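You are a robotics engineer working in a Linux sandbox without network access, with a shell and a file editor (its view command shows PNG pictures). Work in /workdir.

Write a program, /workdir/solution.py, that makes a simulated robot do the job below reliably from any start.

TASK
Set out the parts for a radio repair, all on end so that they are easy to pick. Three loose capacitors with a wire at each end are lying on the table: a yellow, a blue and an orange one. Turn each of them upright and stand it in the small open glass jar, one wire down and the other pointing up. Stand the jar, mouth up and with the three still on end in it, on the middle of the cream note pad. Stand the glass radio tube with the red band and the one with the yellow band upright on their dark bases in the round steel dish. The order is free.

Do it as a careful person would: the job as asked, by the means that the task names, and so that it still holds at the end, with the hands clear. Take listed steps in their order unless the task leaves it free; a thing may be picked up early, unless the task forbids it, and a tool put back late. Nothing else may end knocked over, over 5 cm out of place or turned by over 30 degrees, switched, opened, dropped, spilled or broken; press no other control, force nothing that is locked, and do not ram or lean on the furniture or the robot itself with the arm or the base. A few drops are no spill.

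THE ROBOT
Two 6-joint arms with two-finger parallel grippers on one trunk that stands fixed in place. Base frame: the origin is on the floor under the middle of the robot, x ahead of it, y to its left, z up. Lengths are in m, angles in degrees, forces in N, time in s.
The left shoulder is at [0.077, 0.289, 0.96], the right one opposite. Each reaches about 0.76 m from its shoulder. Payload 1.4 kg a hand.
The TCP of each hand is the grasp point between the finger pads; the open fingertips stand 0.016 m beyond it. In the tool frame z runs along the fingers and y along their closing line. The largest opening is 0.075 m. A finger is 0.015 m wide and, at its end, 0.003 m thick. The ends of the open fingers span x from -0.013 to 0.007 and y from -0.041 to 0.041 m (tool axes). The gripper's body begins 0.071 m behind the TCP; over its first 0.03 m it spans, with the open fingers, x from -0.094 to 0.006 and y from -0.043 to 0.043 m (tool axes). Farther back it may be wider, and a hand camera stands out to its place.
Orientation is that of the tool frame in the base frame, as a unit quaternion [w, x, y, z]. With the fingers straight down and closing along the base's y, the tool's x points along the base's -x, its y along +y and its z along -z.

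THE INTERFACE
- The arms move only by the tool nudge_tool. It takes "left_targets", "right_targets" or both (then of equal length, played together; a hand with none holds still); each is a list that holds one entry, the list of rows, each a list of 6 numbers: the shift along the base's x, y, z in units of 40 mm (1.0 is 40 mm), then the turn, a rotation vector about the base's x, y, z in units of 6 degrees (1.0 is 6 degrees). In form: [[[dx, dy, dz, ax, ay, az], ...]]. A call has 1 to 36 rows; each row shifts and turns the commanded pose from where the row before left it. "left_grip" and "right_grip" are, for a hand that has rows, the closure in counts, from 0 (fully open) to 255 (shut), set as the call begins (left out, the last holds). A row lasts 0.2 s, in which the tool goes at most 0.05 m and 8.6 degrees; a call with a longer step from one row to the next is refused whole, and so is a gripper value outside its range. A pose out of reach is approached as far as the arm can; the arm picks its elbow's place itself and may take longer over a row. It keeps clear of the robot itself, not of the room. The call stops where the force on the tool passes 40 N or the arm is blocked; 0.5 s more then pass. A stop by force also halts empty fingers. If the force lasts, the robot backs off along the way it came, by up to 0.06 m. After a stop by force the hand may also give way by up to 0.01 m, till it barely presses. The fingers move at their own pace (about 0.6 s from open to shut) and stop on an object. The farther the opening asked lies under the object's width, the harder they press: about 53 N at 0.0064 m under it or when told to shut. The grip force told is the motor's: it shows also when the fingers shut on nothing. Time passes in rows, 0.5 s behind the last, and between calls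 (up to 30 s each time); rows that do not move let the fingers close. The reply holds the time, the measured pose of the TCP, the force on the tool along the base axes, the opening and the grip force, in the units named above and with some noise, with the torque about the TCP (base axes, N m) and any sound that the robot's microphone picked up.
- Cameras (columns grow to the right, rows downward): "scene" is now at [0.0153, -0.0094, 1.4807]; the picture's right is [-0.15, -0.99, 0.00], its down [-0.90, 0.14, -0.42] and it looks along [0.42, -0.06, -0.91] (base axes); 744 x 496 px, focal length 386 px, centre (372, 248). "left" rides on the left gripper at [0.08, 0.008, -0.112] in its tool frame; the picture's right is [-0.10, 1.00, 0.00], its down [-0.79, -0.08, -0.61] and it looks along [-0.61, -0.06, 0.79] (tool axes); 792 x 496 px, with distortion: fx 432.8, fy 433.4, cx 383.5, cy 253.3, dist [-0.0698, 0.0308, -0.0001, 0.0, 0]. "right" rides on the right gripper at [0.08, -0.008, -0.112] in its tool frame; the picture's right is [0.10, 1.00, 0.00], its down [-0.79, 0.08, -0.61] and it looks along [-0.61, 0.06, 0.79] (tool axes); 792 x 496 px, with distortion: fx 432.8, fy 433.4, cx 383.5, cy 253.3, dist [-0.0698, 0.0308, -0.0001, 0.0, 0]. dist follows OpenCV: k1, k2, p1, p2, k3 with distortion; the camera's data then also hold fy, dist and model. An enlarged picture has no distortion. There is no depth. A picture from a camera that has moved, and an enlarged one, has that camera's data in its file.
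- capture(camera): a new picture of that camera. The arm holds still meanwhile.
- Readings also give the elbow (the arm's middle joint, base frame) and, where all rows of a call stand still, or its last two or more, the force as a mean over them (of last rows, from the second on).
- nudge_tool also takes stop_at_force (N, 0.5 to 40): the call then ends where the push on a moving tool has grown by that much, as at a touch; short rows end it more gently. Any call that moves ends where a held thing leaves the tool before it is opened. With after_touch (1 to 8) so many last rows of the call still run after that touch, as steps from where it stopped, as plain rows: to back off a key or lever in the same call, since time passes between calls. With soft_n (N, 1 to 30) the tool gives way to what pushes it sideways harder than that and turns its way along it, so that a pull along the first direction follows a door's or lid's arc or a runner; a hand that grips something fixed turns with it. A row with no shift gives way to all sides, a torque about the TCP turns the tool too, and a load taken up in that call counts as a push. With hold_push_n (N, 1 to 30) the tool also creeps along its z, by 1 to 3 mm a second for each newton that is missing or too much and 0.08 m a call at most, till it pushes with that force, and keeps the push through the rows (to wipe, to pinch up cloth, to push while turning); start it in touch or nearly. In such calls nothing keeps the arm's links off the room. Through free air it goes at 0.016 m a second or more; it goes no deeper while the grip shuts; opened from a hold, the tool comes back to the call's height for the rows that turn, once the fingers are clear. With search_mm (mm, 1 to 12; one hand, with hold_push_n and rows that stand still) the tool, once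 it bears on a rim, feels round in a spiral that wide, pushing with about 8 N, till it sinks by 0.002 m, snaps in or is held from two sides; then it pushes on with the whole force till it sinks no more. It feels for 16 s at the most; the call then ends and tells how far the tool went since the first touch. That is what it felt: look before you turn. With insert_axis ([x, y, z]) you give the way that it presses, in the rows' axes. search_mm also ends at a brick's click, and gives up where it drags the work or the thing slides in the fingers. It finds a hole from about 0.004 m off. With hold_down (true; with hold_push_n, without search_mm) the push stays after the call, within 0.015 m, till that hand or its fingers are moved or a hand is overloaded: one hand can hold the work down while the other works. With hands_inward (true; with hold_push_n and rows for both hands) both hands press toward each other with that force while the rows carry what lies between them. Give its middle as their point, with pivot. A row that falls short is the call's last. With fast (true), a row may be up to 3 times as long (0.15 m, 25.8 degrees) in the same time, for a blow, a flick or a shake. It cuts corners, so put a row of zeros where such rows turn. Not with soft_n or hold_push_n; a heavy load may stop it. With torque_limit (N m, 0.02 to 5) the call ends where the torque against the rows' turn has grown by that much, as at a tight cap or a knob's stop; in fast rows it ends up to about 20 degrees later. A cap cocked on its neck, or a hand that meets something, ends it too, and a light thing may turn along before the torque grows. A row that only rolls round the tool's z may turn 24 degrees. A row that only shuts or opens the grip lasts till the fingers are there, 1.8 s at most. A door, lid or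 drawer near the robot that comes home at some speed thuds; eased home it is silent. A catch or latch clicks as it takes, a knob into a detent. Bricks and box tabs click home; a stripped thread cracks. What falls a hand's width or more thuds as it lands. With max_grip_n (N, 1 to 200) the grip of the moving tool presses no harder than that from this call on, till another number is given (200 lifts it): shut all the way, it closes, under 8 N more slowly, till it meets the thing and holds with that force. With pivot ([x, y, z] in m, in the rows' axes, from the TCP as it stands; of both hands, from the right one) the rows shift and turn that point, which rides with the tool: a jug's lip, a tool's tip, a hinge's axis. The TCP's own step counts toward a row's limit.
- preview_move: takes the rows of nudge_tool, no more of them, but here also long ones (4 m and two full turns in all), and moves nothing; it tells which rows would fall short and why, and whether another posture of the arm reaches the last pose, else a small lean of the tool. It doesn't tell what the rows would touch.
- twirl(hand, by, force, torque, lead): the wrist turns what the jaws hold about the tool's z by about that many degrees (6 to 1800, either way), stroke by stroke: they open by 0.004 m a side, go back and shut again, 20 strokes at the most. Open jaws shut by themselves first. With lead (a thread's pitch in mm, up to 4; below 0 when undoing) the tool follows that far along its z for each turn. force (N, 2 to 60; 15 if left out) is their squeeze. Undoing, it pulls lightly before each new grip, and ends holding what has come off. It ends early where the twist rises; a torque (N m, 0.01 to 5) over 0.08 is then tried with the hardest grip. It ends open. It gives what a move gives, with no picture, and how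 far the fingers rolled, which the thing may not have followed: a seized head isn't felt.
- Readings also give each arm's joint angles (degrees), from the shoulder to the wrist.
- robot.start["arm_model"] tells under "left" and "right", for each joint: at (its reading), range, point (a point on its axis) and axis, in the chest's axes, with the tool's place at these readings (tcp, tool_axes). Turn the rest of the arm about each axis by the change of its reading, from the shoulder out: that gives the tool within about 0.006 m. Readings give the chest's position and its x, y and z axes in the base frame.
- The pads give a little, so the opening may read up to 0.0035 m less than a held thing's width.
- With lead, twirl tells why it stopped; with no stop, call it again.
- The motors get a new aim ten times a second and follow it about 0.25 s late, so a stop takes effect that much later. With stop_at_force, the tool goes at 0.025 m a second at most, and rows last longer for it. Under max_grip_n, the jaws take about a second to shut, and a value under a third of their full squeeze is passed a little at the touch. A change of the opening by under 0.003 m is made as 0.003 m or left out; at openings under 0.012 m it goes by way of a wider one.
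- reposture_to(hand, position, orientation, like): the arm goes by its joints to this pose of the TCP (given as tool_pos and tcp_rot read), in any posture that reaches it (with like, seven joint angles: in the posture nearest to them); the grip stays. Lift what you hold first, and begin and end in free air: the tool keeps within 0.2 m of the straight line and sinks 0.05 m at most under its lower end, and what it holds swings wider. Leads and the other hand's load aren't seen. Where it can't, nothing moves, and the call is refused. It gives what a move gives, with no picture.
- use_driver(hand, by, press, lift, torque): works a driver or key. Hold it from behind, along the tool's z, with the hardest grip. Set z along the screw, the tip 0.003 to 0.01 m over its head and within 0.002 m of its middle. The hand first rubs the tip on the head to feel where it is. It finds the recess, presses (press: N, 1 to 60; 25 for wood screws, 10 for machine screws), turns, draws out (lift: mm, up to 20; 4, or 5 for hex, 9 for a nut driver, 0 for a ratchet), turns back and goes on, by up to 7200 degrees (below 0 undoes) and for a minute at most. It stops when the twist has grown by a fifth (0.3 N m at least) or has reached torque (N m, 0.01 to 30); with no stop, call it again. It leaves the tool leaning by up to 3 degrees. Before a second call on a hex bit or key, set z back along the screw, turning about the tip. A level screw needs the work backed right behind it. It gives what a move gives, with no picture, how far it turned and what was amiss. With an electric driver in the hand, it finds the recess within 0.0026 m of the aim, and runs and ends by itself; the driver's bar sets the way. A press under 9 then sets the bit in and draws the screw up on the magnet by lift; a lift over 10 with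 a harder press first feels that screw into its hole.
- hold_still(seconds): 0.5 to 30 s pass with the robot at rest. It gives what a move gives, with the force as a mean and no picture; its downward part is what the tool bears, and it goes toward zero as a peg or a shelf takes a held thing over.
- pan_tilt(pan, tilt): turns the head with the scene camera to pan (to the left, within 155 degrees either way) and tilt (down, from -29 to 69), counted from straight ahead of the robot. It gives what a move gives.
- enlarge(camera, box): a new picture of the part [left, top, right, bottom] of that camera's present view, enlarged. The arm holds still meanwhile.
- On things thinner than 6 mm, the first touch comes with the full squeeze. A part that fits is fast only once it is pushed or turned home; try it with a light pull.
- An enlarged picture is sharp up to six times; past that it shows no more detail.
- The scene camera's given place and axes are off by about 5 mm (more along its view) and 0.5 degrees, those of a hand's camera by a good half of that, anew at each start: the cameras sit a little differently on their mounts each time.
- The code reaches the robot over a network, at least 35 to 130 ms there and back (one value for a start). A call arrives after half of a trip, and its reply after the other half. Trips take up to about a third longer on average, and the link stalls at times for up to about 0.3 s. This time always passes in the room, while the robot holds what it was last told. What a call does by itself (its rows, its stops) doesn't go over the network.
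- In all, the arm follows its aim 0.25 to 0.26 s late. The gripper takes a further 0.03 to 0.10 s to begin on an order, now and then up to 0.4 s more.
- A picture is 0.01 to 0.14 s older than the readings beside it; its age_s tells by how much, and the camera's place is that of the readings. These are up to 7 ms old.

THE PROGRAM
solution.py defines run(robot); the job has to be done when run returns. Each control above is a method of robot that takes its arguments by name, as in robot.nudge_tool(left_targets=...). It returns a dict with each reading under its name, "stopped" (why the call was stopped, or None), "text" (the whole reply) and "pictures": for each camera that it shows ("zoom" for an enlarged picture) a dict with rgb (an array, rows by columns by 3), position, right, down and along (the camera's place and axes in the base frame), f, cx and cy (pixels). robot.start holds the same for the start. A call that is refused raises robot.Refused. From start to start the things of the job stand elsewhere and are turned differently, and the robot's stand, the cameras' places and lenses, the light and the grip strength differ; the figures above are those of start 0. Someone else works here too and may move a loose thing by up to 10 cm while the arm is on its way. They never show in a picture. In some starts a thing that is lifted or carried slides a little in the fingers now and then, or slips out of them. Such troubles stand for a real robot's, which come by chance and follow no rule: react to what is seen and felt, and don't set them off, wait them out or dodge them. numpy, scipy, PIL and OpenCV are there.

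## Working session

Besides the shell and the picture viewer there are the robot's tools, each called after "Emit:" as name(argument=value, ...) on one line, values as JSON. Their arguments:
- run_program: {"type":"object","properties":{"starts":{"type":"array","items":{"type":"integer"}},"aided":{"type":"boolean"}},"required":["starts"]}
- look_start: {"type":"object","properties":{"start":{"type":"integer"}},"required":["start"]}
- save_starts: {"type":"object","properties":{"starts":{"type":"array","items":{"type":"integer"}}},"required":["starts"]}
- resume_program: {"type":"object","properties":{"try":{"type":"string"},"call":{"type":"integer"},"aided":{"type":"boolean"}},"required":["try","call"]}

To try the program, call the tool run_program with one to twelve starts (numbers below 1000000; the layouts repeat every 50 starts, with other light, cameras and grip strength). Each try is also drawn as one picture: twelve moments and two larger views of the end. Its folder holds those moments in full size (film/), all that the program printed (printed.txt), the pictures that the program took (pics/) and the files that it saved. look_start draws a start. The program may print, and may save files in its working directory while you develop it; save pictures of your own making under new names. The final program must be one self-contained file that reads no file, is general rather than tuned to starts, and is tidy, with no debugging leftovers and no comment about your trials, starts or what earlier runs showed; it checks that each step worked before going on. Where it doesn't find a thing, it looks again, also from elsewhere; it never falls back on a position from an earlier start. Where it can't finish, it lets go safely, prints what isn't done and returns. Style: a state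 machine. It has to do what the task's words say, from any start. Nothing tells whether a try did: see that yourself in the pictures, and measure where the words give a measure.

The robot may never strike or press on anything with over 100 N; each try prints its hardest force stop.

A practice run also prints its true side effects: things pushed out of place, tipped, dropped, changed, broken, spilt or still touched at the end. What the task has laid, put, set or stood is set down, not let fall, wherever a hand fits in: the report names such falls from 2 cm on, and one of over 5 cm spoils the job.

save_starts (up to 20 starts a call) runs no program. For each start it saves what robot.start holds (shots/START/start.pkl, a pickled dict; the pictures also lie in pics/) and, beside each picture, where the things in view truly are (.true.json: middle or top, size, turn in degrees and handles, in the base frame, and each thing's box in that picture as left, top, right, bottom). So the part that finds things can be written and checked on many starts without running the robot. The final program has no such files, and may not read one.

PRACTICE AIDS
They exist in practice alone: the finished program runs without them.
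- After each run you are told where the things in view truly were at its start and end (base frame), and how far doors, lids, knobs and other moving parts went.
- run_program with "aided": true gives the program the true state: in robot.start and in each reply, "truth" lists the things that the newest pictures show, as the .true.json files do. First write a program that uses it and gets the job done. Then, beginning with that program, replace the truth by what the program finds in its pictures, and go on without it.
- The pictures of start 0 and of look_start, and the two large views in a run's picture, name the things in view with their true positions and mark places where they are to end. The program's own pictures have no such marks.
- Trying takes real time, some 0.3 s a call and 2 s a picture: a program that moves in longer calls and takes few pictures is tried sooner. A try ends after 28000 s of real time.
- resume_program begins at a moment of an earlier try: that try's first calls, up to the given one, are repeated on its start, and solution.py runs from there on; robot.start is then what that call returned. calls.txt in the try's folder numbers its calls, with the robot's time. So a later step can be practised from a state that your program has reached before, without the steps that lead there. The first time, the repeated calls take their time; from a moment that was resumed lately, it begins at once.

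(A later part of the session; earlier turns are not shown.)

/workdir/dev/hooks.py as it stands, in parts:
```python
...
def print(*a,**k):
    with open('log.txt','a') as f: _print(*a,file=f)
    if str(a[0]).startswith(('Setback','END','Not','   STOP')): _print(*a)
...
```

Emit:
run_program(starts=[1,4,5,7,9,10,11,27], aided=true)

```text
start 1: the program ran to its end; ended at 427 s after 212 calls; force stops 0; side effects: none; picture: runs/016_start1/film.png
truly, at the start (base frame, m): electrolytic capacitor middle [0.358, 0.203, 0.766], turned -136.0 degrees; nut jar top [0.347, 0.125, 0.764], turned -1.0 degrees; dipped film capacitor middle [0.379, -0.082, 0.767], turned 78.0 degrees; polyester capacitor middle [0.43, 0.189, 0.765], turned 76.0 degrees; small glass jar middle [0.347, 0.125, 0.786], turned -1.0 degrees; stock list pad middle [0.439, 0.344, 0.762], turned -77.0 degrees; six-volt radio tube middle [0.446, -0.037, 0.802], turned 156.0 degrees; dish top [0.41, -0.318, 0.774], turned -45.0 degrees; four-volt radio tube middle [0.546, -0.296, 0.807], turned 10.0 degrees; steel parts dish middle [0.41, -0.318, 0.781], turned -45.0 degrees; large carbon resistor middle [0.585, 0.05, 0.764], turned -82.0 degrees; old paper capacitor middle [0.585, -0.185, 0.768], turned -80.0 degrees; jar lid middle [0.57, 0.35, 0.766], turned -90.0 degrees; film resistor middle [0.635, 0.015, 0.764], turned -102.0 degrees; tester test key middle [0.691, -0.184, 0.8], slid to -0.0 (shut 0.0, open 0.002); tester range dial middle [0.693, -0.234, 0.808], turned to 0.0 degrees (shut 0.0, open 120.0)
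truly, at the end (base frame, m): electrolytic capacitor middle [0.445, 0.352, 0.814], turned 132.0 degrees; nut jar top [0.442, 0.342, 0.768], turned 32.0 degrees; dipped film capacitor middle [0.443, 0.337, 0.809], turned -28.0 degrees; polyester capacitor middle [0.434, 0.345, 0.82], turned 111.0 degrees; small glass jar middle [0.442, 0.342, 0.79], turned 32.0 degrees; stock list pad middle [0.439, 0.344, 0.762], turned -77.0 degrees; six-volt radio tube middle [0.444, -0.32, 0.816], turned 123.0 degrees; dish top [0.41, -0.318, 0.774], turned -45.0 degrees; four-volt radio tube middle [0.396, -0.342, 0.821], turned 41.0 degrees; steel parts dish middle [0.41, -0.318, 0.781], turned -45.0 degrees; sponge middle [0.5, -0.49, 0.776]; parts scale tare button middle [0.604, -0.46, 0.779], slid to -0.0 (shut 0.0, open 0.002); unsealed disc pouch middle [0.46, -0.78, 0.764], turned -96.0 degrees; jar lid middle [0.57, 0.35, 0.766], turned -90.0 degrees
truly, parts that move: tester test key slides from 0 (shut) to 2 (open) mm: -0 at the start, -0 to -0 on the way, -0 at the end; tester range dial turns from 0 (shut) to 120 (open) degrees: 0 at the start, 0 to 0 on the way, 0 at the end; parts scale tare button slides from 0 (shut) to 2 (open) mm: -0 at the start, -0 to -0 on the way, -0 at the end
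Setback: the orange capacitor is not seen where it should be.
END jar-pad [ 3 -2 28] caps [ 1 -5 45]/61 [ 3 10 50]/102 [-8  3 56]/75 tubes [34 -2 35]/0 [-14 -24  40]/0
END calls 212 t 426.7 real 516 {'pan_tilt': 1, 'nudge_tool': 397, 'enlarge': 16, 'capture': 66}

start 4: the program ran to its end; ended at 408 s after 212 calls; force stops 0; side effects: none; picture: runs/016_start4/film.png
truly, at the start (base frame, m): electrolytic capacitor middle [0.383, 0.038, 0.766], turned -160.0 degrees; nut jar top [0.574, 0.095, 0.764], turned 74.0 degrees; dipped film capacitor middle [0.353, -0.096, 0.767], turned 86.0 degrees; polyester capacitor middle [0.449, 0.156, 0.765], turned 177.0 degrees; small glass jar middle [0.574, 0.095, 0.786], turned 74.0 degrees; stock list pad middle [0.492, 0.326, 0.762], turned -107.0 degrees; six-volt radio tube middle [0.578, -0.123, 0.802], turned 7.0 degrees; dish top [0.402, -0.352, 0.774], turned -179.0 degrees; four-volt radio tube middle [0.514, -0.221, 0.807], turned -50.0 degrees; steel parts dish middle [0.402, -0.352, 0.781], turned -179.0 degrees; old paper capacitor middle [0.635, -0.235, 0.768], turned -80.0 degrees; large carbon resistor middle [0.635, 0.0, 0.764], turned -82.0 degrees; jar lid middle [0.62, 0.3, 0.766], turned -90.0 degrees; film resistor middle [0.685, -0.035, 0.764], turned -102.0 degrees; tester test key middle [0.741, -0.234, 0.8], slid to -0.0 (shut 0.0, open 0.002); sponge middle [0.55, -0.54, 0.776]
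truly, at the end (base frame, m): electrolytic capacitor middle [0.487, 0.324, 0.814], turned -120.0 degrees; nut jar top [0.496, 0.327, 0.768], turned 101.0 degrees; dipped film capacitor middle [0.504, 0.323, 0.814], turned -39.0 degrees; polyester capacitor middle [0.495, 0.338, 0.815], turned 105.0 degrees; small glass jar middle [0.496, 0.327, 0.79], turned 101.0 degrees; stock list pad middle [0.492, 0.326, 0.762], turned -107.0 degrees; six-volt radio tube middle [0.434, -0.356, 0.816], turned -27.0 degrees; dish top [0.402, -0.352, 0.774], turned -179.0 degrees; four-volt radio tube middle [0.394, -0.324, 0.821], turned -79.0 degrees; steel parts dish middle [0.402, -0.352, 0.781], turned -179.0 degrees; sponge middle [0.55, -0.54, 0.776]
truly, parts that move: tester test key slides from 0 (shut) to 2 (open) mm: -0 at the start, -0 to -0 on the way, -0 at the end; tester range dial turns from 0 (shut) to 120 (open) degrees: 0 at the start, 0 to 0 on the way, 0 at the end; left sprung contact slides from 0 (shut) to 1 (open) mm: -0 at the start, -0 to -0 on the way, -0 at the end; parts scale tare button slides from 0 (shut) to 2 (open) mm: -0 at the start, -0 to -0 on the way, -0 at the end; right sprung contact slides from 0 (shut) to 1 (open) mm: -0 at the start, -0 to -0 on the way, -0 at the end
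END jar-pad [ 4  1 28] caps [ 8 -4 50]/81 [-9 -3 50]/80 [-1 11 51]/96 tubes [32 -4 35]/0 [-8 28 40]/0
END calls 212 t 407.4 real 483 {'pan_tilt': 1, 'nudge_tool': 379, 'enlarge': 12, 'capture': 58}

start 5: the program ran to its end; ended at 414 s after 204 calls; force stops 0; side effects: none; picture: runs/016_start5/film.png
truly, at the start (base frame, m): electrolytic capacitor middle [0.398, 0.194, 0.766], turned -20.0 degrees; nut jar top [0.385, 0.092, 0.764], turned 100.0 degrees; dipped film capacitor middle [0.479, 0.029, 0.767], turned 176.0 degrees; polyester capacitor middle [0.507, 0.196, 0.765], turned -100.0 degrees; small glass jar middle [0.385, 0.092, 0.786], turned 100.0 degrees; stock list pad middle [0.402, 0.362, 0.762], turned -70.0 degrees; six-volt radio tube middle [0.541, -0.017, 0.802], turned -19.0 degrees; dish top [0.405, -0.279, 0.774], turned -7.0 degrees; four-volt radio tube middle [0.469, -0.122, 0.807], turned -8.0 degrees; steel parts dish middle [0.405, -0.279, 0.781], turned -7.0 degrees; jar lid middle [0.62, 0.35, 0.766], turned -90.0 degrees; large carbon resistor middle [0.635, 0.05, 0.764], turned -82.0 degrees; old paper capacitor middle [0.635, -0.185, 0.768], turned -80.0 degrees; film resistor middle [0.685, 0.015, 0.764], turned -102.0 degrees
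truly, at the end (base frame, m): electrolytic capacitor middle [0.407, 0.365, 0.814], turned -133.0 degrees; nut jar top [0.398, 0.36, 0.768], turned 150.0 degrees; dipped film capacitor middle [0.394, 0.352, 0.814], turned -84.0 degrees; polyester capacitor middle [0.392, 0.369, 0.815], turned -40.0 degrees; small glass jar middle [0.398, 0.36, 0.79], turned 150.0 degrees; stock list pad middle [0.402, 0.362, 0.762], turned -70.0 degrees; six-volt radio tube middle [0.433, -0.275, 0.816], turned -49.0 degrees; dish top [0.405, -0.279, 0.774], turned -7.0 degrees; four-volt radio tube middle [0.394, -0.303, 0.821], turned -2.0 degrees; steel parts dish middle [0.405, -0.279, 0.781], turned -7.0 degrees; sponge middle [0.55, -0.49, 0.776]; unsealed disc pouch middle [0.51, -0.78, 0.764], turned -96.0 degrees
truly, parts that move: tester test key slides from 0 (shut) to 2 (open) mm: -0 at the start, -0 to -0 on the way, -0 at the end; tester range dial turns from 0 (shut) to 120 (open) degrees: 0 at the start, 0 to 0 on the way, 0 at the end; left sprung contact slides from 0 (shut) to 1 (open) mm: -0 at the start, -0 to -0 on the way, -0 at the end; parts scale tare button slides from 0 (shut) to 2 (open) mm: -0 at the start, -0 to -0 on the way, -0 at the end
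END jar-pad [-4 -2 28] caps [-4 -8 50]/79 [ 9  5 50]/97 [-6  9 51]/97 tubes [28  4 35]/0 [-11 -24  40]/0
END calls 204 t 413.6 real 496 {'pan_tilt': 1, 'nudge_tool': 387, 'enlarge': 12, 'capture': 60}

start 7: the program ran to its end; ended at 436 s after 216 calls; force stops 0; side effects: none; picture: runs/016_start7/film.png
truly, at the start (base frame, m): electrolytic capacitor middle [0.322, 0.11, 0.766], turned -41.0 degrees; nut jar top [0.39, -0.067, 0.764], turned 68.0 degrees; dipped film capacitor middle [0.334, -0.044, 0.767], turned -91.0 degrees; polyester capacitor middle [0.488, 0.065, 0.765], turned 163.0 degrees; small glass jar middle [0.39, -0.067, 0.786], turned 68.0 degrees; stock list pad middle [0.385, 0.357, 0.762], turned 19.0 degrees; six-volt radio tube middle [0.525, -0.012, 0.802], turned 82.0 degrees; dish top [0.428, -0.27, 0.774], turned 89.0 degrees; four-volt radio tube middle [0.518, -0.078, 0.807], turned -170.0 degrees; steel parts dish middle [0.428, -0.27, 0.781], turned 89.0 degrees; large carbon resistor middle [0.585, 0.0, 0.764], turned -82.0 degrees; jar lid middle [0.57, 0.3, 0.766], turned -90.0 degrees; old paper capacitor middle [0.585, -0.235, 0.768], turned -80.0 degrees; film resistor middle [0.635, -0.035, 0.764], turned -102.0 degrees; dial cord middle [0.701, 0.214, 0.761]
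truly, at the end (base frame, m): electrolytic capacitor middle [0.396, 0.358, 0.811], turned 103.0 degrees; nut jar top [0.386, 0.358, 0.768], turned 130.0 degrees; dipped film capacitor middle [0.384, 0.35, 0.814], turned 63.0 degrees; polyester capacitor middle [0.383, 0.368, 0.814], turned 101.0 degrees; small glass jar middle [0.386, 0.358, 0.79], turned 130.0 degrees; stock list pad middle [0.385, 0.357, 0.762], turned 19.0 degrees; six-volt radio tube middle [0.46, -0.266, 0.816], turned 16.0 degrees; dish top [0.428, -0.27, 0.774], turned 89.0 degrees; four-volt radio tube middle [0.419, -0.296, 0.821], turned -166.0 degrees; sponge middle [0.5, -0.54, 0.776]; steel parts dish middle [0.428, -0.27, 0.781], turned 89.0 degrees; parts scale tare button middle [0.604, -0.51, 0.779], slid to -0.0 (shut 0.0, open 0.002); jar lid middle [0.57, 0.3, 0.766], turned -90.0 degrees
truly, parts that move: parts scale tare button slides from 0 (shut) to 2 (open) mm: -0 at the start, -0 to -0 on the way, -0 at the end; tester test key slides from 0 (shut) to 2 (open) mm: -0 at the start, -0 to -0 on the way, -0 at the end; tester range dial turns from 0 (shut) to 120 (open) degrees: 0 at the start, 0 to 0 on the way, 0 at the end; left sprung contact slides from 0 (shut) to 1 (open) mm: -0 at the start, -0 to -0 on the way, -0 at the end
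END jar-pad [ 1  1 28] caps [-2 -8 50]/79 [10  0 47]/66 [-3 10 50]/99 tubes [32  4 35]/0 [ -9 -26  40]/0
END calls 216 t 435.5 real 509 {'pan_tilt': 1, 'nudge_tool': 401, 'enlarge': 11, 'capture': 61}

start 9: the program ran to its end; ended at 435 s after 230 calls; force stops 0; side effects: none; picture: runs/016_start9/film.png
truly, at the start (base frame, m): electrolytic capacitor middle [0.413, 0.062, 0.766], turned -126.0 degrees; nut jar top [0.551, 0.089, 0.764], turned -86.0 degrees; dipped film capacitor middle [0.447, -0.055, 0.767], turned 135.0 degrees; polyester capacitor middle [0.5, 0.131, 0.765], turned 85.0 degrees; small glass jar middle [0.551, 0.089, 0.786], turned -86.0 degrees; stock list pad middle [0.48, 0.274, 0.762], turned 157.0 degrees; six-volt radio tube middle [0.616, -0.14, 0.802], turned -160.0 degrees; dish top [0.503, -0.301, 0.774], turned 179.0 degrees; four-volt radio tube middle [0.546, -0.168, 0.807], turned 162.0 degrees; steel parts dish middle [0.503, -0.301, 0.781], turned 179.0 degrees; old paper capacitor middle [0.685, -0.235, 0.768], turned -80.0 degrees; sponge middle [0.6, -0.54, 0.776]; large carbon resistor middle [0.685, 0.0, 0.764], turned -82.0 degrees; jar lid middle [0.67, 0.3, 0.766], turned -90.0 degrees
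truly, at the end (base frame, m): electrolytic capacitor middle [0.465, 0.287, 0.81], turned -90.0 degrees; nut jar top [0.474, 0.289, 0.768], turned -87.0 degrees; dipped film capacitor middle [0.479, 0.282, 0.814], turned -67.0 degrees; polyester capacitor middle [0.474, 0.3, 0.815], turned 104.0 degrees; small glass jar middle [0.474, 0.289, 0.79], turned -87.0 degrees; stock list pad middle [0.473, 0.29, 0.762], turned 160.0 degrees; six-volt radio tube middle [0.53, -0.3, 0.816], turned -176.0 degrees; dish top [0.503, -0.301, 0.774], turned 179.0 degrees; four-volt radio tube middle [0.488, -0.275, 0.821], turned 117.0 degrees; steel parts dish middle [0.503, -0.301, 0.781], turned 179.0 degrees; sponge middle [0.6, -0.54, 0.776]
truly, parts that move: tester test key slides from 0 (shut) to 2 (open) mm: -0 at the start, -0 to -0 on the way, -0 at the end; tester range dial turns from 0 (shut) to 120 (open) degrees: 0 at the start, 0 to 0 on the way, 0 at the end; parts scale tare button slides from 0 (shut) to 2 (open) mm: -0 at the start, -0 to -0 on the way, -0 at the end
   STOP call 93 t: 182.4 left_tool_pos: [0.5359, 0.1689, 0.8123] left_tcp_rot: [0.252, 0.14, 0.957, -0.041] left_contact_force: [-2.1, -1.2, 0.5] left_torque: [-0.02, -0.1, 0.04] left_width: 0.0403 left_gripper_force: 22.3 left_joint angles: [15.1, 40.2, 0.0, 91.6, 18.6, 88.8, -1.2] left_elbow: [0.244, 0.2501, 1.16
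Setback: the left arm stopped: stopped in row 6 (left hand): the held thing left the tool; the commanded pose is now the measured one.
   STOP call 94 t: 184.9 left_tool_pos: [0.5114, 0.251, 0.8341] left_tcp_rot: [0.252, 0.061, 0.966, -0.021] left_contact_force: [-0.2, 0.3, -2.2] left_torque: [0.01, -0.04, 0.0] left_width: 0.013 left_gripper_force: 0.0 left_joint angles: [5.9, 30.6, 0.0, 102.1, 18.0, 88.8, -1.1] left_elbow: [0.2128, 0.2839, 1.187]
Setback: the left arm stopped: stopped in row 6 (left hand): the held thing left the tool; the commanded pose is now the measured one.
END jar-pad [ 1 -1 28] caps [ 5 -7 50]/80 [-9 -2 46]/65 [ 0 11 51]/95 tubes [27  1 35]/0 [-15  26  40]/0
END calls 230 t 435.2 real 525 {'pan_tilt': 1, 'nudge_tool': 416, 'enlarge': 13, 'capture': 61}

start 10: the program ran to its end; ended at 532 s after 255 calls; force stops 0; side effects: capacitor is still touched; picture: runs/016_start10/film.png
truly, at the start (base frame, m): electrolytic capacitor middle [0.54, 0.085, 0.766], turned 177.0 degrees; nut jar top [0.619, -0.086, 0.764], turned 90.0 degrees; dipped film capacitor middle [0.501, -0.066, 0.767], turned -129.0 degrees; polyester capacitor middle [0.574, 0.026, 0.765], turned -40.0 degrees; small glass jar middle [0.619, -0.086, 0.786], turned 90.0 degrees; stock list pad middle [0.451, 0.217, 0.762], turned 69.0 degrees; six-volt radio tube middle [0.492, -0.22, 0.802], turned 147.0 degrees; dish top [0.533, -0.429, 0.774], turned -168.0 degrees; four-volt radio tube middle [0.623, -0.302, 0.807], turned 95.0 degrees; steel parts dish middle [0.533, -0.429, 0.781], turned -168.0 degrees; old paper capacitor middle [0.685, -0.285, 0.768], turned -80.0 degrees; large carbon resistor middle [0.685, -0.05, 0.764], turned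 -82.0 degrees
truly, at the end (base frame, m): electrolytic capacitor middle [0.452, 0.21, 0.81], turned -50.0 degrees; nut jar top [0.456, 0.216, 0.768], turned 110.0 degrees; dipped film capacitor middle [0.464, 0.219, 0.815], turned -153.0 degrees; polyester capacitor middle [0.574, 0.027, 0.792], turned -39.0 degrees; small glass jar middle [0.456, 0.216, 0.79], turned 110.0 degrees; stock list pad middle [0.451, 0.217, 0.762], turned 69.0 degrees; six-volt radio tube middle [0.564, -0.438, 0.816], turned 122.0 degrees; dish top [0.533, -0.429, 0.774], turned -168.0 degrees; four-volt radio tube middle [0.528, -0.403, 0.821], turned 63.0 degrees; large carbon resistor middle [0.685, -0.05, 0.764], turned -82.0 degrees; film resistor middle [0.735, -0.085, 0.764], turned -102.0 degrees; jar lid middle [0.67, 0.25, 0.766], turned -90.0 degrees; dial cord middle [0.801, 0.164, 0.761]; yellowed fuse packet middle [0.857, 0.022, 0.767], turned 147.0 degrees; short end of the dial cord middle [0.84, 0.205, 0.764]; grey power resistor bag middle [0.895, 0.123, 0.777], turned -117.0 degrees
truly, parts that move: tester test key slides from 0 (shut) to 2 (open) mm: -0 at the start, -0 to -0 on the way, -0 at the end; tester range dial turns from 0 (shut) to 120 (open) degrees: 0 at the start, 0 to 0 on the way, 0 at the end; parts scale tare button slides from 0 (shut) to 2 (open) mm: -0 at the start, -0 to -0 on the way, -0 at the end; right sprung contact slides from 0 (shut) to 1 (open) mm: -0 at the start, -0 to -0 on the way, -0 at the end; left sprung contact slides from 0 (shut) to 1 (open) mm: -0 at the start, -0 to -0 on the way, -0 at the end; case lid turns from 0 (shut) to 150 (open) degrees: -0 at the start, -0 to -0 on the way, -0 at the end
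Setback: the tube with the yellow band is not seen where it should be.
Setback: the tube with the yellow band is not seen where it should be.
Setback: the tube with the yellow band is not seen where it should be.
Setback: the tube with the yellow band is not seen where it should be.
Setback: the blue capacitor is not seen where it should be.
Setback: the blue capacitor is not seen where it should be.
Setback: the blue capacitor is not seen where it should be.
Traceback (most recent call last):
  File "<string>", line 74, in run
  File "/workdir/src/i_job.py", line 36, in run
    state = state()
  File "<string>", line 71, in g
  File "/workdir/src/i_job.py", line 344, in put_back
    arm.touch_down(arm.pose, reach=arm.pose.p[2] - TABLE + 15 * MM)
    ~~~~~~~~~~~~~~^^^^^^^^^^^^^^^^^^^^^^^^^^^^^^^^^^^^^^^^^^^^^^^^^
TypeError: run.<locals>.touch() got an unexpected keyword argument 'reach'
END jar-pad [ 5 -1 28] caps [ 8  3 51]/83 [-4 -6 46]/100 [ 118 -189   28]/1 tubes [31 -9 35]/0 [-5 26 40]/0
END calls 255 t 532.4 real 639 {'pan_tilt': 1, 'nudge_tool': 510, 'enlarge': 18, 'capture': 68}

start 11: the program ran to its end; ended at 492 s after 259 calls; force stops 0; side effects: none; picture: runs/016_start11/film.png
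truly, at the start (base frame, m): electrolytic capacitor middle [0.442, -0.06, 0.766], turned -32.0 degrees; nut jar top [0.45, 0.037, 0.764], turned -47.0 degrees; dipped film capacitor middle [0.503, -0.167, 0.767], turned 27.0 degrees; polyester capacitor middle [0.579, -0.029, 0.765], turned -58.0 degrees; small glass jar middle [0.45, 0.037, 0.786], turned -47.0 degrees; stock list pad middle [0.454, 0.246, 0.762], turned 15.0 degrees; six-volt radio tube middle [0.582, -0.216, 0.802], turned -80.0 degrees; dish top [0.475, -0.355, 0.774], turned 25.0 degrees; four-volt radio tube middle [0.637, -0.299, 0.807], turned 89.0 degrees; steel parts dish middle [0.475, -0.355, 0.781], turned 25.0 degrees; old paper capacitor middle [0.685, -0.285, 0.768], turned -80.0 degrees; large carbon resistor middle [0.685, -0.05, 0.764], turned -82.0 degrees
truly, at the end (base frame, m): electrolytic capacitor middle [0.465, 0.246, 0.814], turned 87.0 degrees; nut jar top [0.455, 0.248, 0.768], turned -10.0 degrees; dipped film capacitor middle [0.452, 0.244, 0.809], turned 105.0 degrees; polyester capacitor middle [0.457, 0.259, 0.815], turned -29.0 degrees; small glass jar middle [0.455, 0.248, 0.79], turned -10.0 degrees; stock list pad middle [0.454, 0.246, 0.762], turned 15.0 degrees; six-volt radio tube middle [0.504, -0.358, 0.816], turned -90.0 degrees; dish top [0.475, -0.355, 0.774], turned 25.0 degrees; four-volt radio tube middle [0.454, -0.365, 0.821], turned 88.0 degrees; steel parts dish middle [0.475, -0.355, 0.781], turned 25.0 degrees; sponge middle [0.6, -0.59, 0.776]
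truly, parts that move: tester test key slides from 0 (shut) to 2 (open) mm: -0 at the start, -0 to -0 on the way, -0 at the end; tester range dial turns from 0 (shut) to 120 (open) degrees: 0 at the start, 0 to 0 on the way, 0 at the end; parts scale tare button slides from 0 (shut) to 2 (open) mm: -0 at the start, -0 to -0 on the way, -0 at the end; right sprung contact slides from 0 (shut) to 1 (open) mm: -0 at the start, -0 to -0 on the way, -0 at the end; left sprung contact slides from 0 (shut) to 1 (open) mm: -0 at the start, -0 to -0 on the way, -0 at the end; case lid turns from 0 (shut) to 150 (open) degrees: -0 at the start, -0 to -0 on the way, -0 at the end
Setback: the yellow capacitor met something on its way into the jar.
Setback: the blue capacitor is not seen where it should be.
END jar-pad [ 1  2 28] caps [-3 -4 45]/111 [10 -2 50]/80 [ 2 11 51]/93 tubes [29 -3 35]/0 [-21 -10  40]/0
END calls 259 t 491.6 real 594 {'pan_tilt': 1, 'nudge_tool': 474, 'enlarge': 13, 'capture': 65}

start 27: the program ran to its end; ended at 446 s after 234 calls; force stops 0; side effects: none; picture: runs/016_start27/film.png
truly, at the start (base frame, m): electrolytic capacitor middle [0.332, 0.115, 0.766], turned -177.0 degrees; nut jar top [0.485, -0.06, 0.764], turned 58.0 degrees; dipped film capacitor middle [0.321, -0.001, 0.767], turned -129.0 degrees; polyester capacitor middle [0.491, 0.034, 0.765], turned 81.0 degrees; small glass jar middle [0.485, -0.06, 0.786], turned 58.0 degrees; stock list pad middle [0.364, 0.34, 0.762], turned -93.0 degrees; six-volt radio tube middle [0.445, -0.148, 0.802], turned 124.0 degrees; dish top [0.374, -0.301, 0.774], turned 95.0 degrees; four-volt radio tube middle [0.548, -0.356, 0.807], turned 79.0 degrees; steel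 parts dish middle [0.374, -0.301, 0.781], turned 95.0 degrees; large carbon resistor middle [0.585, 0.0, 0.764], turned -82.0 degrees; jar lid middle [0.57, 0.3, 0.766], turned -90.0 degrees; old paper capacitor middle [0.585, -0.235, 0.768], turned -80.0 degrees; film resistor middle [0.635, -0.035, 0.764], turned -102.0 degrees
truly, at the end (base frame, m): electrolytic capacitor middle [0.357, 0.334, 0.814], turned -98.0 degrees; nut jar top [0.364, 0.34, 0.768], turned 97.0 degrees; dipped film capacitor middle [0.372, 0.337, 0.814], turned 176.0 degrees; polyester capacitor middle [0.369, 0.35, 0.814], turned -7.0 degrees; small glass jar middle [0.364, 0.34, 0.79], turned 97.0 degrees; stock list pad middle [0.364, 0.34, 0.762], turned -93.0 degrees; six-volt radio tube middle [0.402, -0.3, 0.816], turned 105.0 degrees; dish top [0.374, -0.301, 0.774], turned 95.0 degrees; four-volt radio tube middle [0.36, -0.272, 0.821], turned 44.0 degrees; steel parts dish middle [0.374, -0.301, 0.781], turned 95.0 degrees; sponge middle [0.5, -0.54, 0.776]; parts scale tare button middle [0.604, -0.51, 0.779], slid to -0.0 (shut 0.0, open 0.002)
truly, parts that move: parts scale tare button slides from 0 (shut) to 2 (open) mm: -0 at the start, -0 to -0 on the way, -0 at the end; tester test key slides from 0 (shut) to 2 (open) mm: -0 at the start, -0 to -0 on the way, -0 at the end; tester range dial turns from 0 (shut) to 120 (open) degrees: 0 at the start, 0 to 0 on the way, 0 at the end; left sprung contact slides from 0 (shut) to 1 (open) mm: -0 at the start, -0 to -0 on the way, -0 at the end; case lid turns from 0 (shut) to 150 (open) degrees: -0 at the start, -0 to -0 on the way, -0 at the end
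END jar-pad [ 0  0 28] caps [ 8 -3 50]/87 [-7 -6 50]/82 [ 5 10 50]/84 tubes [28  1 35]/0 [-14  29  40]/0
END calls 234 t 445.6 real 539 {'pan_tilt': 1, 'nudge_tool': 425, 'enlarge': 12, 'capture': 65}
```

```bash
cd /workdir; grep -B5 -A6 Setback runs/016_start9/log.txt | cut -c1-150; echo; grep -B3 Setback runs/016_start1/log.txt runs/016_start10/log.txt runs/016_start11/log.txt -h | cut -c1-150
```

```text
   86 look l found jar jar(-5.7 0.6 -0.5) dish
   92 look l found jar jar(-4.4 0.3 0.1 tilt 1/1) dish
92 t=180 carry w 48.4
     plan note pad h0 az0 rise20 s1.7
   STOP call 93 t: 182.4 left_tool_pos: [0.5359, 0.1689, 0.8123] left_tcp_rot: [0.252, 0.14, 0.957, -0.041] left_contact_force: [-2.1, -1.2, 0.5] left
Setback: the left arm stopped: stopped in row 6 (left hand): the held thing left the tool; the commanded pose is now the measured one.
93 t=182 recover
93 t=182 look_anew
   STOP call 94 t: 184.9 left_tool_pos: [0.5114, 0.251, 0.8341] left_tcp_rot: [0.252, 0.061, 0.966, -0.021] left_contact_force: [-0.2, 0.3, -2.2] left
Setback: the left arm stopped: stopped in row 6 (left hand): the held thing left the tool; the commanded pose is now the measured one.
94 t=185 recover
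94 t=185 withdraw
   99 survey changed ['jar', 'pad'] lost [] jar(-6.3 1.4 -0.0) pad(-5.5 3.1 0.0)
99 t=193 approach jar left direct h3 t30 l0
   102 look l found cY,jar jar(-6.2 1.6 -0.0) pad(-5.5 3.3 0.0)
   104 look l found cY,jar jar(-6.3 1.9 -0.1) pad(-5.6 3.4 0.0)

102 t=207 approach cO left direct h0 t40 l0
   105 look l found cO,tR,dish cO(1.9 -6.1 0.2) pad(3.6 -2.6 0.2)
   107 look l found  MISSED cO cO(-31.1 88.9 0.2) pad(3.6 -2.6 0.2)
Setback: the orange capacitor is not seen where it should be.
--
66 t=137 carry w 30.4
     plan dish h0 az0 rise45 s1.4
   68 look r found dish MISSED tY tY(2.7 -6.9 -2.1 tilt 0/1) dish(-1.0 -6.2 -0.0)
Setback: the tube with the yellow band is not seen where it should be.
--
71 t=146 carry w 30.0
     plan dish h-30 az0 rise45 s1.4
   73 look r found dish MISSED tY tY(2.2 -8.4 -2.7 tilt 0/1) dish(-0.8 -6.0 -0.0)
Setback: the tube with the yellow band is not seen where it should be.
--
76 t=154 carry w 29.9
     plan dish h0 az0 rise45 s1.4
   78 look r found dish MISSED tY tY(3.4 -5.8 -2.3 tilt 0/1) dish(-0.7 -6.0 -0.0)
Setback: the tube with the yellow band is not seen where it should be.
--
81 t=162 carry w 29.9
     plan dish h0 az0 rise45 s1.4
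   83 look r found dish MISSED tY tY(3.3 -5.9 -2.1 tilt 0/1) dish(-0.6 -6.1 -0.0)
Setback: the tube with the yellow band is not seen where it should be.
--
236 t=469 carry w 9.2
     plan jar h-85 az140 rise60 s1.9
   239 look l found cO,jar,pad,cY MISSED cB cY(0.1 -2.1 0.8 tilt 9/96) jar(0.6 -1.5 -0.3)
Setback: the blue capacitor is not seen where it should be.
--
243 t=490 carry w 9.2
     plan jar h-85 az140 rise60 s1.9
   246 look l found cO,jar,pad,cY MISSED cB cY(-0.1 -2.5 0.1 tilt 8/96) jar(0.6 -1.7 -0.3)
Setback: the blue capacitor is not seen where it should be.
--
250 t=510 carry w 9.2
     plan jar h-85 az140 rise60 s1.9
   253 look l found cO,jar,pad,cY MISSED cB cY(0.7 -2.6 0.4 tilt 8/95) jar(0.6 -1.7 -0.3)
Setback: the blue capacitor is not seen where it should be.
--
     feel 222 [ 0.9 -4.2  8.7]
222 t=415 ease_past_rim
     feel 225 [ 0.9 -2.8 10.1]
Setback: the yellow capacitor met something on its way into the jar.
--
230 t=432 carry w 9.2
     plan jar h-75 az100 rise58 s0.5
   233 look l found cO,jar,pad,cY MISSED cB cY(-0.6 9.0 -0.3 tilt 8/100) jar(-0.3 11.6 -0.1)
Setback: the blue capacitor is not seen where it should be.
```

```bash
cd /workdir; cat dev/crop.py; python dev/crop.py 3 1.5 200 60 560 380 runs/016_start10/ov/0{65,66,68,73}_right.jpg runs/016_start10/ov/{239,246}_left.jpg runs/016_start11/ov/{233,216}_left.jpg 2>&1 | tail -1; ls runs/016_start10/ov/ | sed -n '26,36p' | tr '\n' ' '; sed -n '/^19[0-9] t/,$p' runs/016_start11/log.txt | cut -c1-150 | head -60
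```

```text
import sys,cv2,numpy as np
# crop.py cols scale x0 y0 x1 y1 files...
cols=int(sys.argv[1]); sc=float(sys.argv[2]); x0,y0,x1,y1=map(int,sys.argv[3:7]); fs=sys.argv[7:]
ims=[cv2.resize(cv2.imread(f)[y0:y1,x0:x1],None,fx=sc,fy=sc,interpolation=cv2.INTER_CUBIC) for f in fs]
H,W=ims[0].shape[:2]; o=np.zeros(((len(ims)+cols-1)//cols*H,cols*W,3),np.uint8)
for k,(i,f) in enumerate(zip(ims,fs)):
    cv2.putText(i,f.split('_start')[-1][:-4],(4,14),0,.5,(255,0,255),1); o[k//cols*H:k//cols*H+i.shape[0],k%cols*W:k%cols*W+i.shape[1]]=i
cv2.imwrite('/workdir/v.png',o)
TypeError: 'NoneType' object is not subscriptable
066_right.jpg 068_right.jpg 071_head.jpg 073_right.jpg 076_head.jpg 078_right.jpg 081_head.jpg 083_right.jpg 086_head.jpg 088_right.jpg 091_right.jpg 194 t=363 approach cY left direct h0 t40 l0
   197 look l found cY,tR,tY,dish cY(2.5 10.8 -0.2) jar
   199 look l found cY,tR,tY,dish cY(2.5 10.8 -0.3) jar
199 t=374 take
   201 look l found cY,tY,dish cY(2.5 10.8 -0.3) jar
     touch 204 [-1.4 -0.5  0.9]
   207 look l found tR,tY,dish,cY cY(3.1 10.0 -1.6 tilt 89/1) jar
207 t=386 carry w 9.2
     plan jar h-96 az-40 rise58 s0.4
   210 look l found cB,cO,jar,pad,cY cY(-1.0 9.9 -1.5 tilt 9/85) jar(-0.3 12.4 -0.1)
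210 t=399 insert
     plan jar h-96 az-40 rise58 s0.5
   212 look l found cB,pad,cY cY(-0.8 10.2 -1.4 tilt 9/85) jar(-0.3 12.4 -0.1)
     feel 214 [-0.9 -0.8 -0.6]
     feel 215 [-1.3 -0.9 -1.2]
     feel 216 [-1.6 -2.7 -2.2]
   217 look l found pad,cY cY(-1.2 10.8 -2.3 tilt 9/86) jar(-0.3 12.4 -0.1)
     feel 218 [-0.5  1.1 -4.5]
   219 look l found pad,cY cY(-1.2 11.6 -1.5 tilt 9/85) jar(-0.3 12.4 -0.1)
     feel 220 [ 0.3 -2.5  3.4]
     feel 222 [ 0.9 -4.2  8.7]
222 t=415 ease_past_rim
     feel 225 [ 0.9 -2.8 10.1]
Setback: the yellow capacitor met something on its way into the jar.
225 t=420 recover
225 t=420 look_anew
   230 survey changed [] lost [] 
230 t=432 carry w 9.2
     plan jar h-75 az100 rise58 s0.5
   233 look l found cO,jar,pad,cY MISSED cB cY(-0.6 9.0 -0.3 tilt 8/100) jar(-0.3 11.6 -0.1)
Setback: the blue capacitor is not seen where it should be.
233 t=443 recover
233 t=443 look_anew
   237 survey changed [] lost [] 
237 t=454 carry w 9.2
     plan jar h-89 az100 rise58 s0.5
   240 look l found cB,cO,jar,cY cY(-4.0 8.9 -1.1 tilt 8/100) jar(-0.4 11.8 -0.1)
240 t=464 insert
     plan jar h-89 az100 rise58 s0.4
   242 look l found pad,cY cY(-1.8 9.0 0.0 tilt 10/101) jar(-0.4 11.8 -0.1)
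     feel 245 [-0.3  0.4 -0.9]
     feel 246 [-0.8  0.  -2.7]
     feel 247 [-2.3 -1.4 -2.6]
   248 look l found pad,cY cY(-1.1 10.1 0.2 tilt 10/101) jar(-0.4 11.7 -0.1)
     feel 249 [-0.2  0.4 -0. ]
   250 look l found pad,cY cY(-0.7 11.0 0.7 tilt 9/100) jar(-0.4 11.7 -0.1)
     feel 251 [-0.9 -1.1 -3.7]
     feel 252 [-0.3 -1.  -3.4]
252 t=480 release
   256 look l found cB,cO,cY,pad cY(-0.7 10.2 -1.4 tilt 8/93) jar(0.4 13.2 -0.1)
   256 look l found cB,cO,cY,pad cY(-0.6 10.2 -1.3 tilt 8/93) jar(0.4 13.2 -0.1)
   259 survey changed [] lost [] 
259 t=492 finish
END jar-pad [ 1  2 28] caps [-3 -4 45]/111 [10 -2 50]/80 [ 2 11 51]/93 tubes [29 -3 35]/0 [-21 -10  40]/0
END calls 259 t 491.6 real 594 {'pan_tilt': 1, 'nudge_tool': 474, 'enlarge': 13, 'capture': 65}
```

```bash
cd /workdir; python dev/crop.py 3 1.5 200 60 560 380 runs/016_start10/ov/0{66,68,88}_right.jpg runs/016_start10/ov/{239,246}_left.jpg runs/016_start11/ov/{233,210,219,256}_left.jpg 2>&1 | tail -1; python - <<'E'
import pickle
L=pickle.load(open('runs/016_start11/calls.pkl','rb'))
for n in (210,217,219,230,240,250,256):
    print(n,[(t['name'][:4],t['centre'],t.get('tilt'),t.get('yaw')) for t in L[n-1][3].get('truth') or [] if t['name'][:4] in('elec','dipp','poly','smal')])
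E
```

```text
210 [('elec', [0.466, 0.251, 0.815], 87, 81.0), ('dipp', [0.452, 0.246, 0.809], 98, 84.0), ('poly', [0.407, 0.233, 0.932], 85, 141.0), ('smal', [0.456, 0.248, 0.79], 0, -12.0)]
217 [('elec', [0.466, 0.251, 0.815], 87, 81.0), ('dipp', [0.452, 0.246, 0.809], 98, 84.0), ('poly', [0.469, 0.236, 0.855], 86, 150.0), ('smal', [0.456, 0.248, 0.79], 0, -12.0)]
219 [('elec', [0.466, 0.251, 0.815], 86, 103.0), ('dipp', [0.452, 0.246, 0.809], 98, 84.0), ('poly', [0.469, 0.24, 0.842], 85, 147.0), ('smal', [0.456, 0.248, 0.79], 0, -12.0)]
230 [('elec', [0.466, 0.247, 0.814], 80, 88.0), ('dipp', [0.453, 0.245, 0.808], 109, 98.0), ('poly', [0.435, 0.541, 0.906], 1, 30.0), ('smal', [0.456, 0.249, 0.79], 0, -11.0), ('smal', [0.773, 0.71, 0.766], 0, -110.0)]
240 [('elec', [0.466, 0.247, 0.814], 80, 88.0), ('dipp', [0.453, 0.245, 0.808], 109, 98.0), ('poly', [0.385, 0.275, 0.925], 100, -80.0), ('smal', [0.456, 0.249, 0.79], 0, -11.0)]
250 [('elec', [0.466, 0.246, 0.814], 79, 86.0), ('dipp', [0.453, 0.244, 0.808], 110, 100.0), ('poly', [0.456, 0.263, 0.845], 100, -82.0), ('smal', [0.456, 0.249, 0.79], 0, -10.0)]
256 [('elec', [0.465, 0.246, 0.814], 80, 87.0), ('dipp', [0.452, 0.244, 0.809], 111, 105.0), ('poly', [0.457, 0.259, 0.815], 93, -29.0), ('smal', [0.455, 0.248, 0.79], 0, -10.0)]
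```

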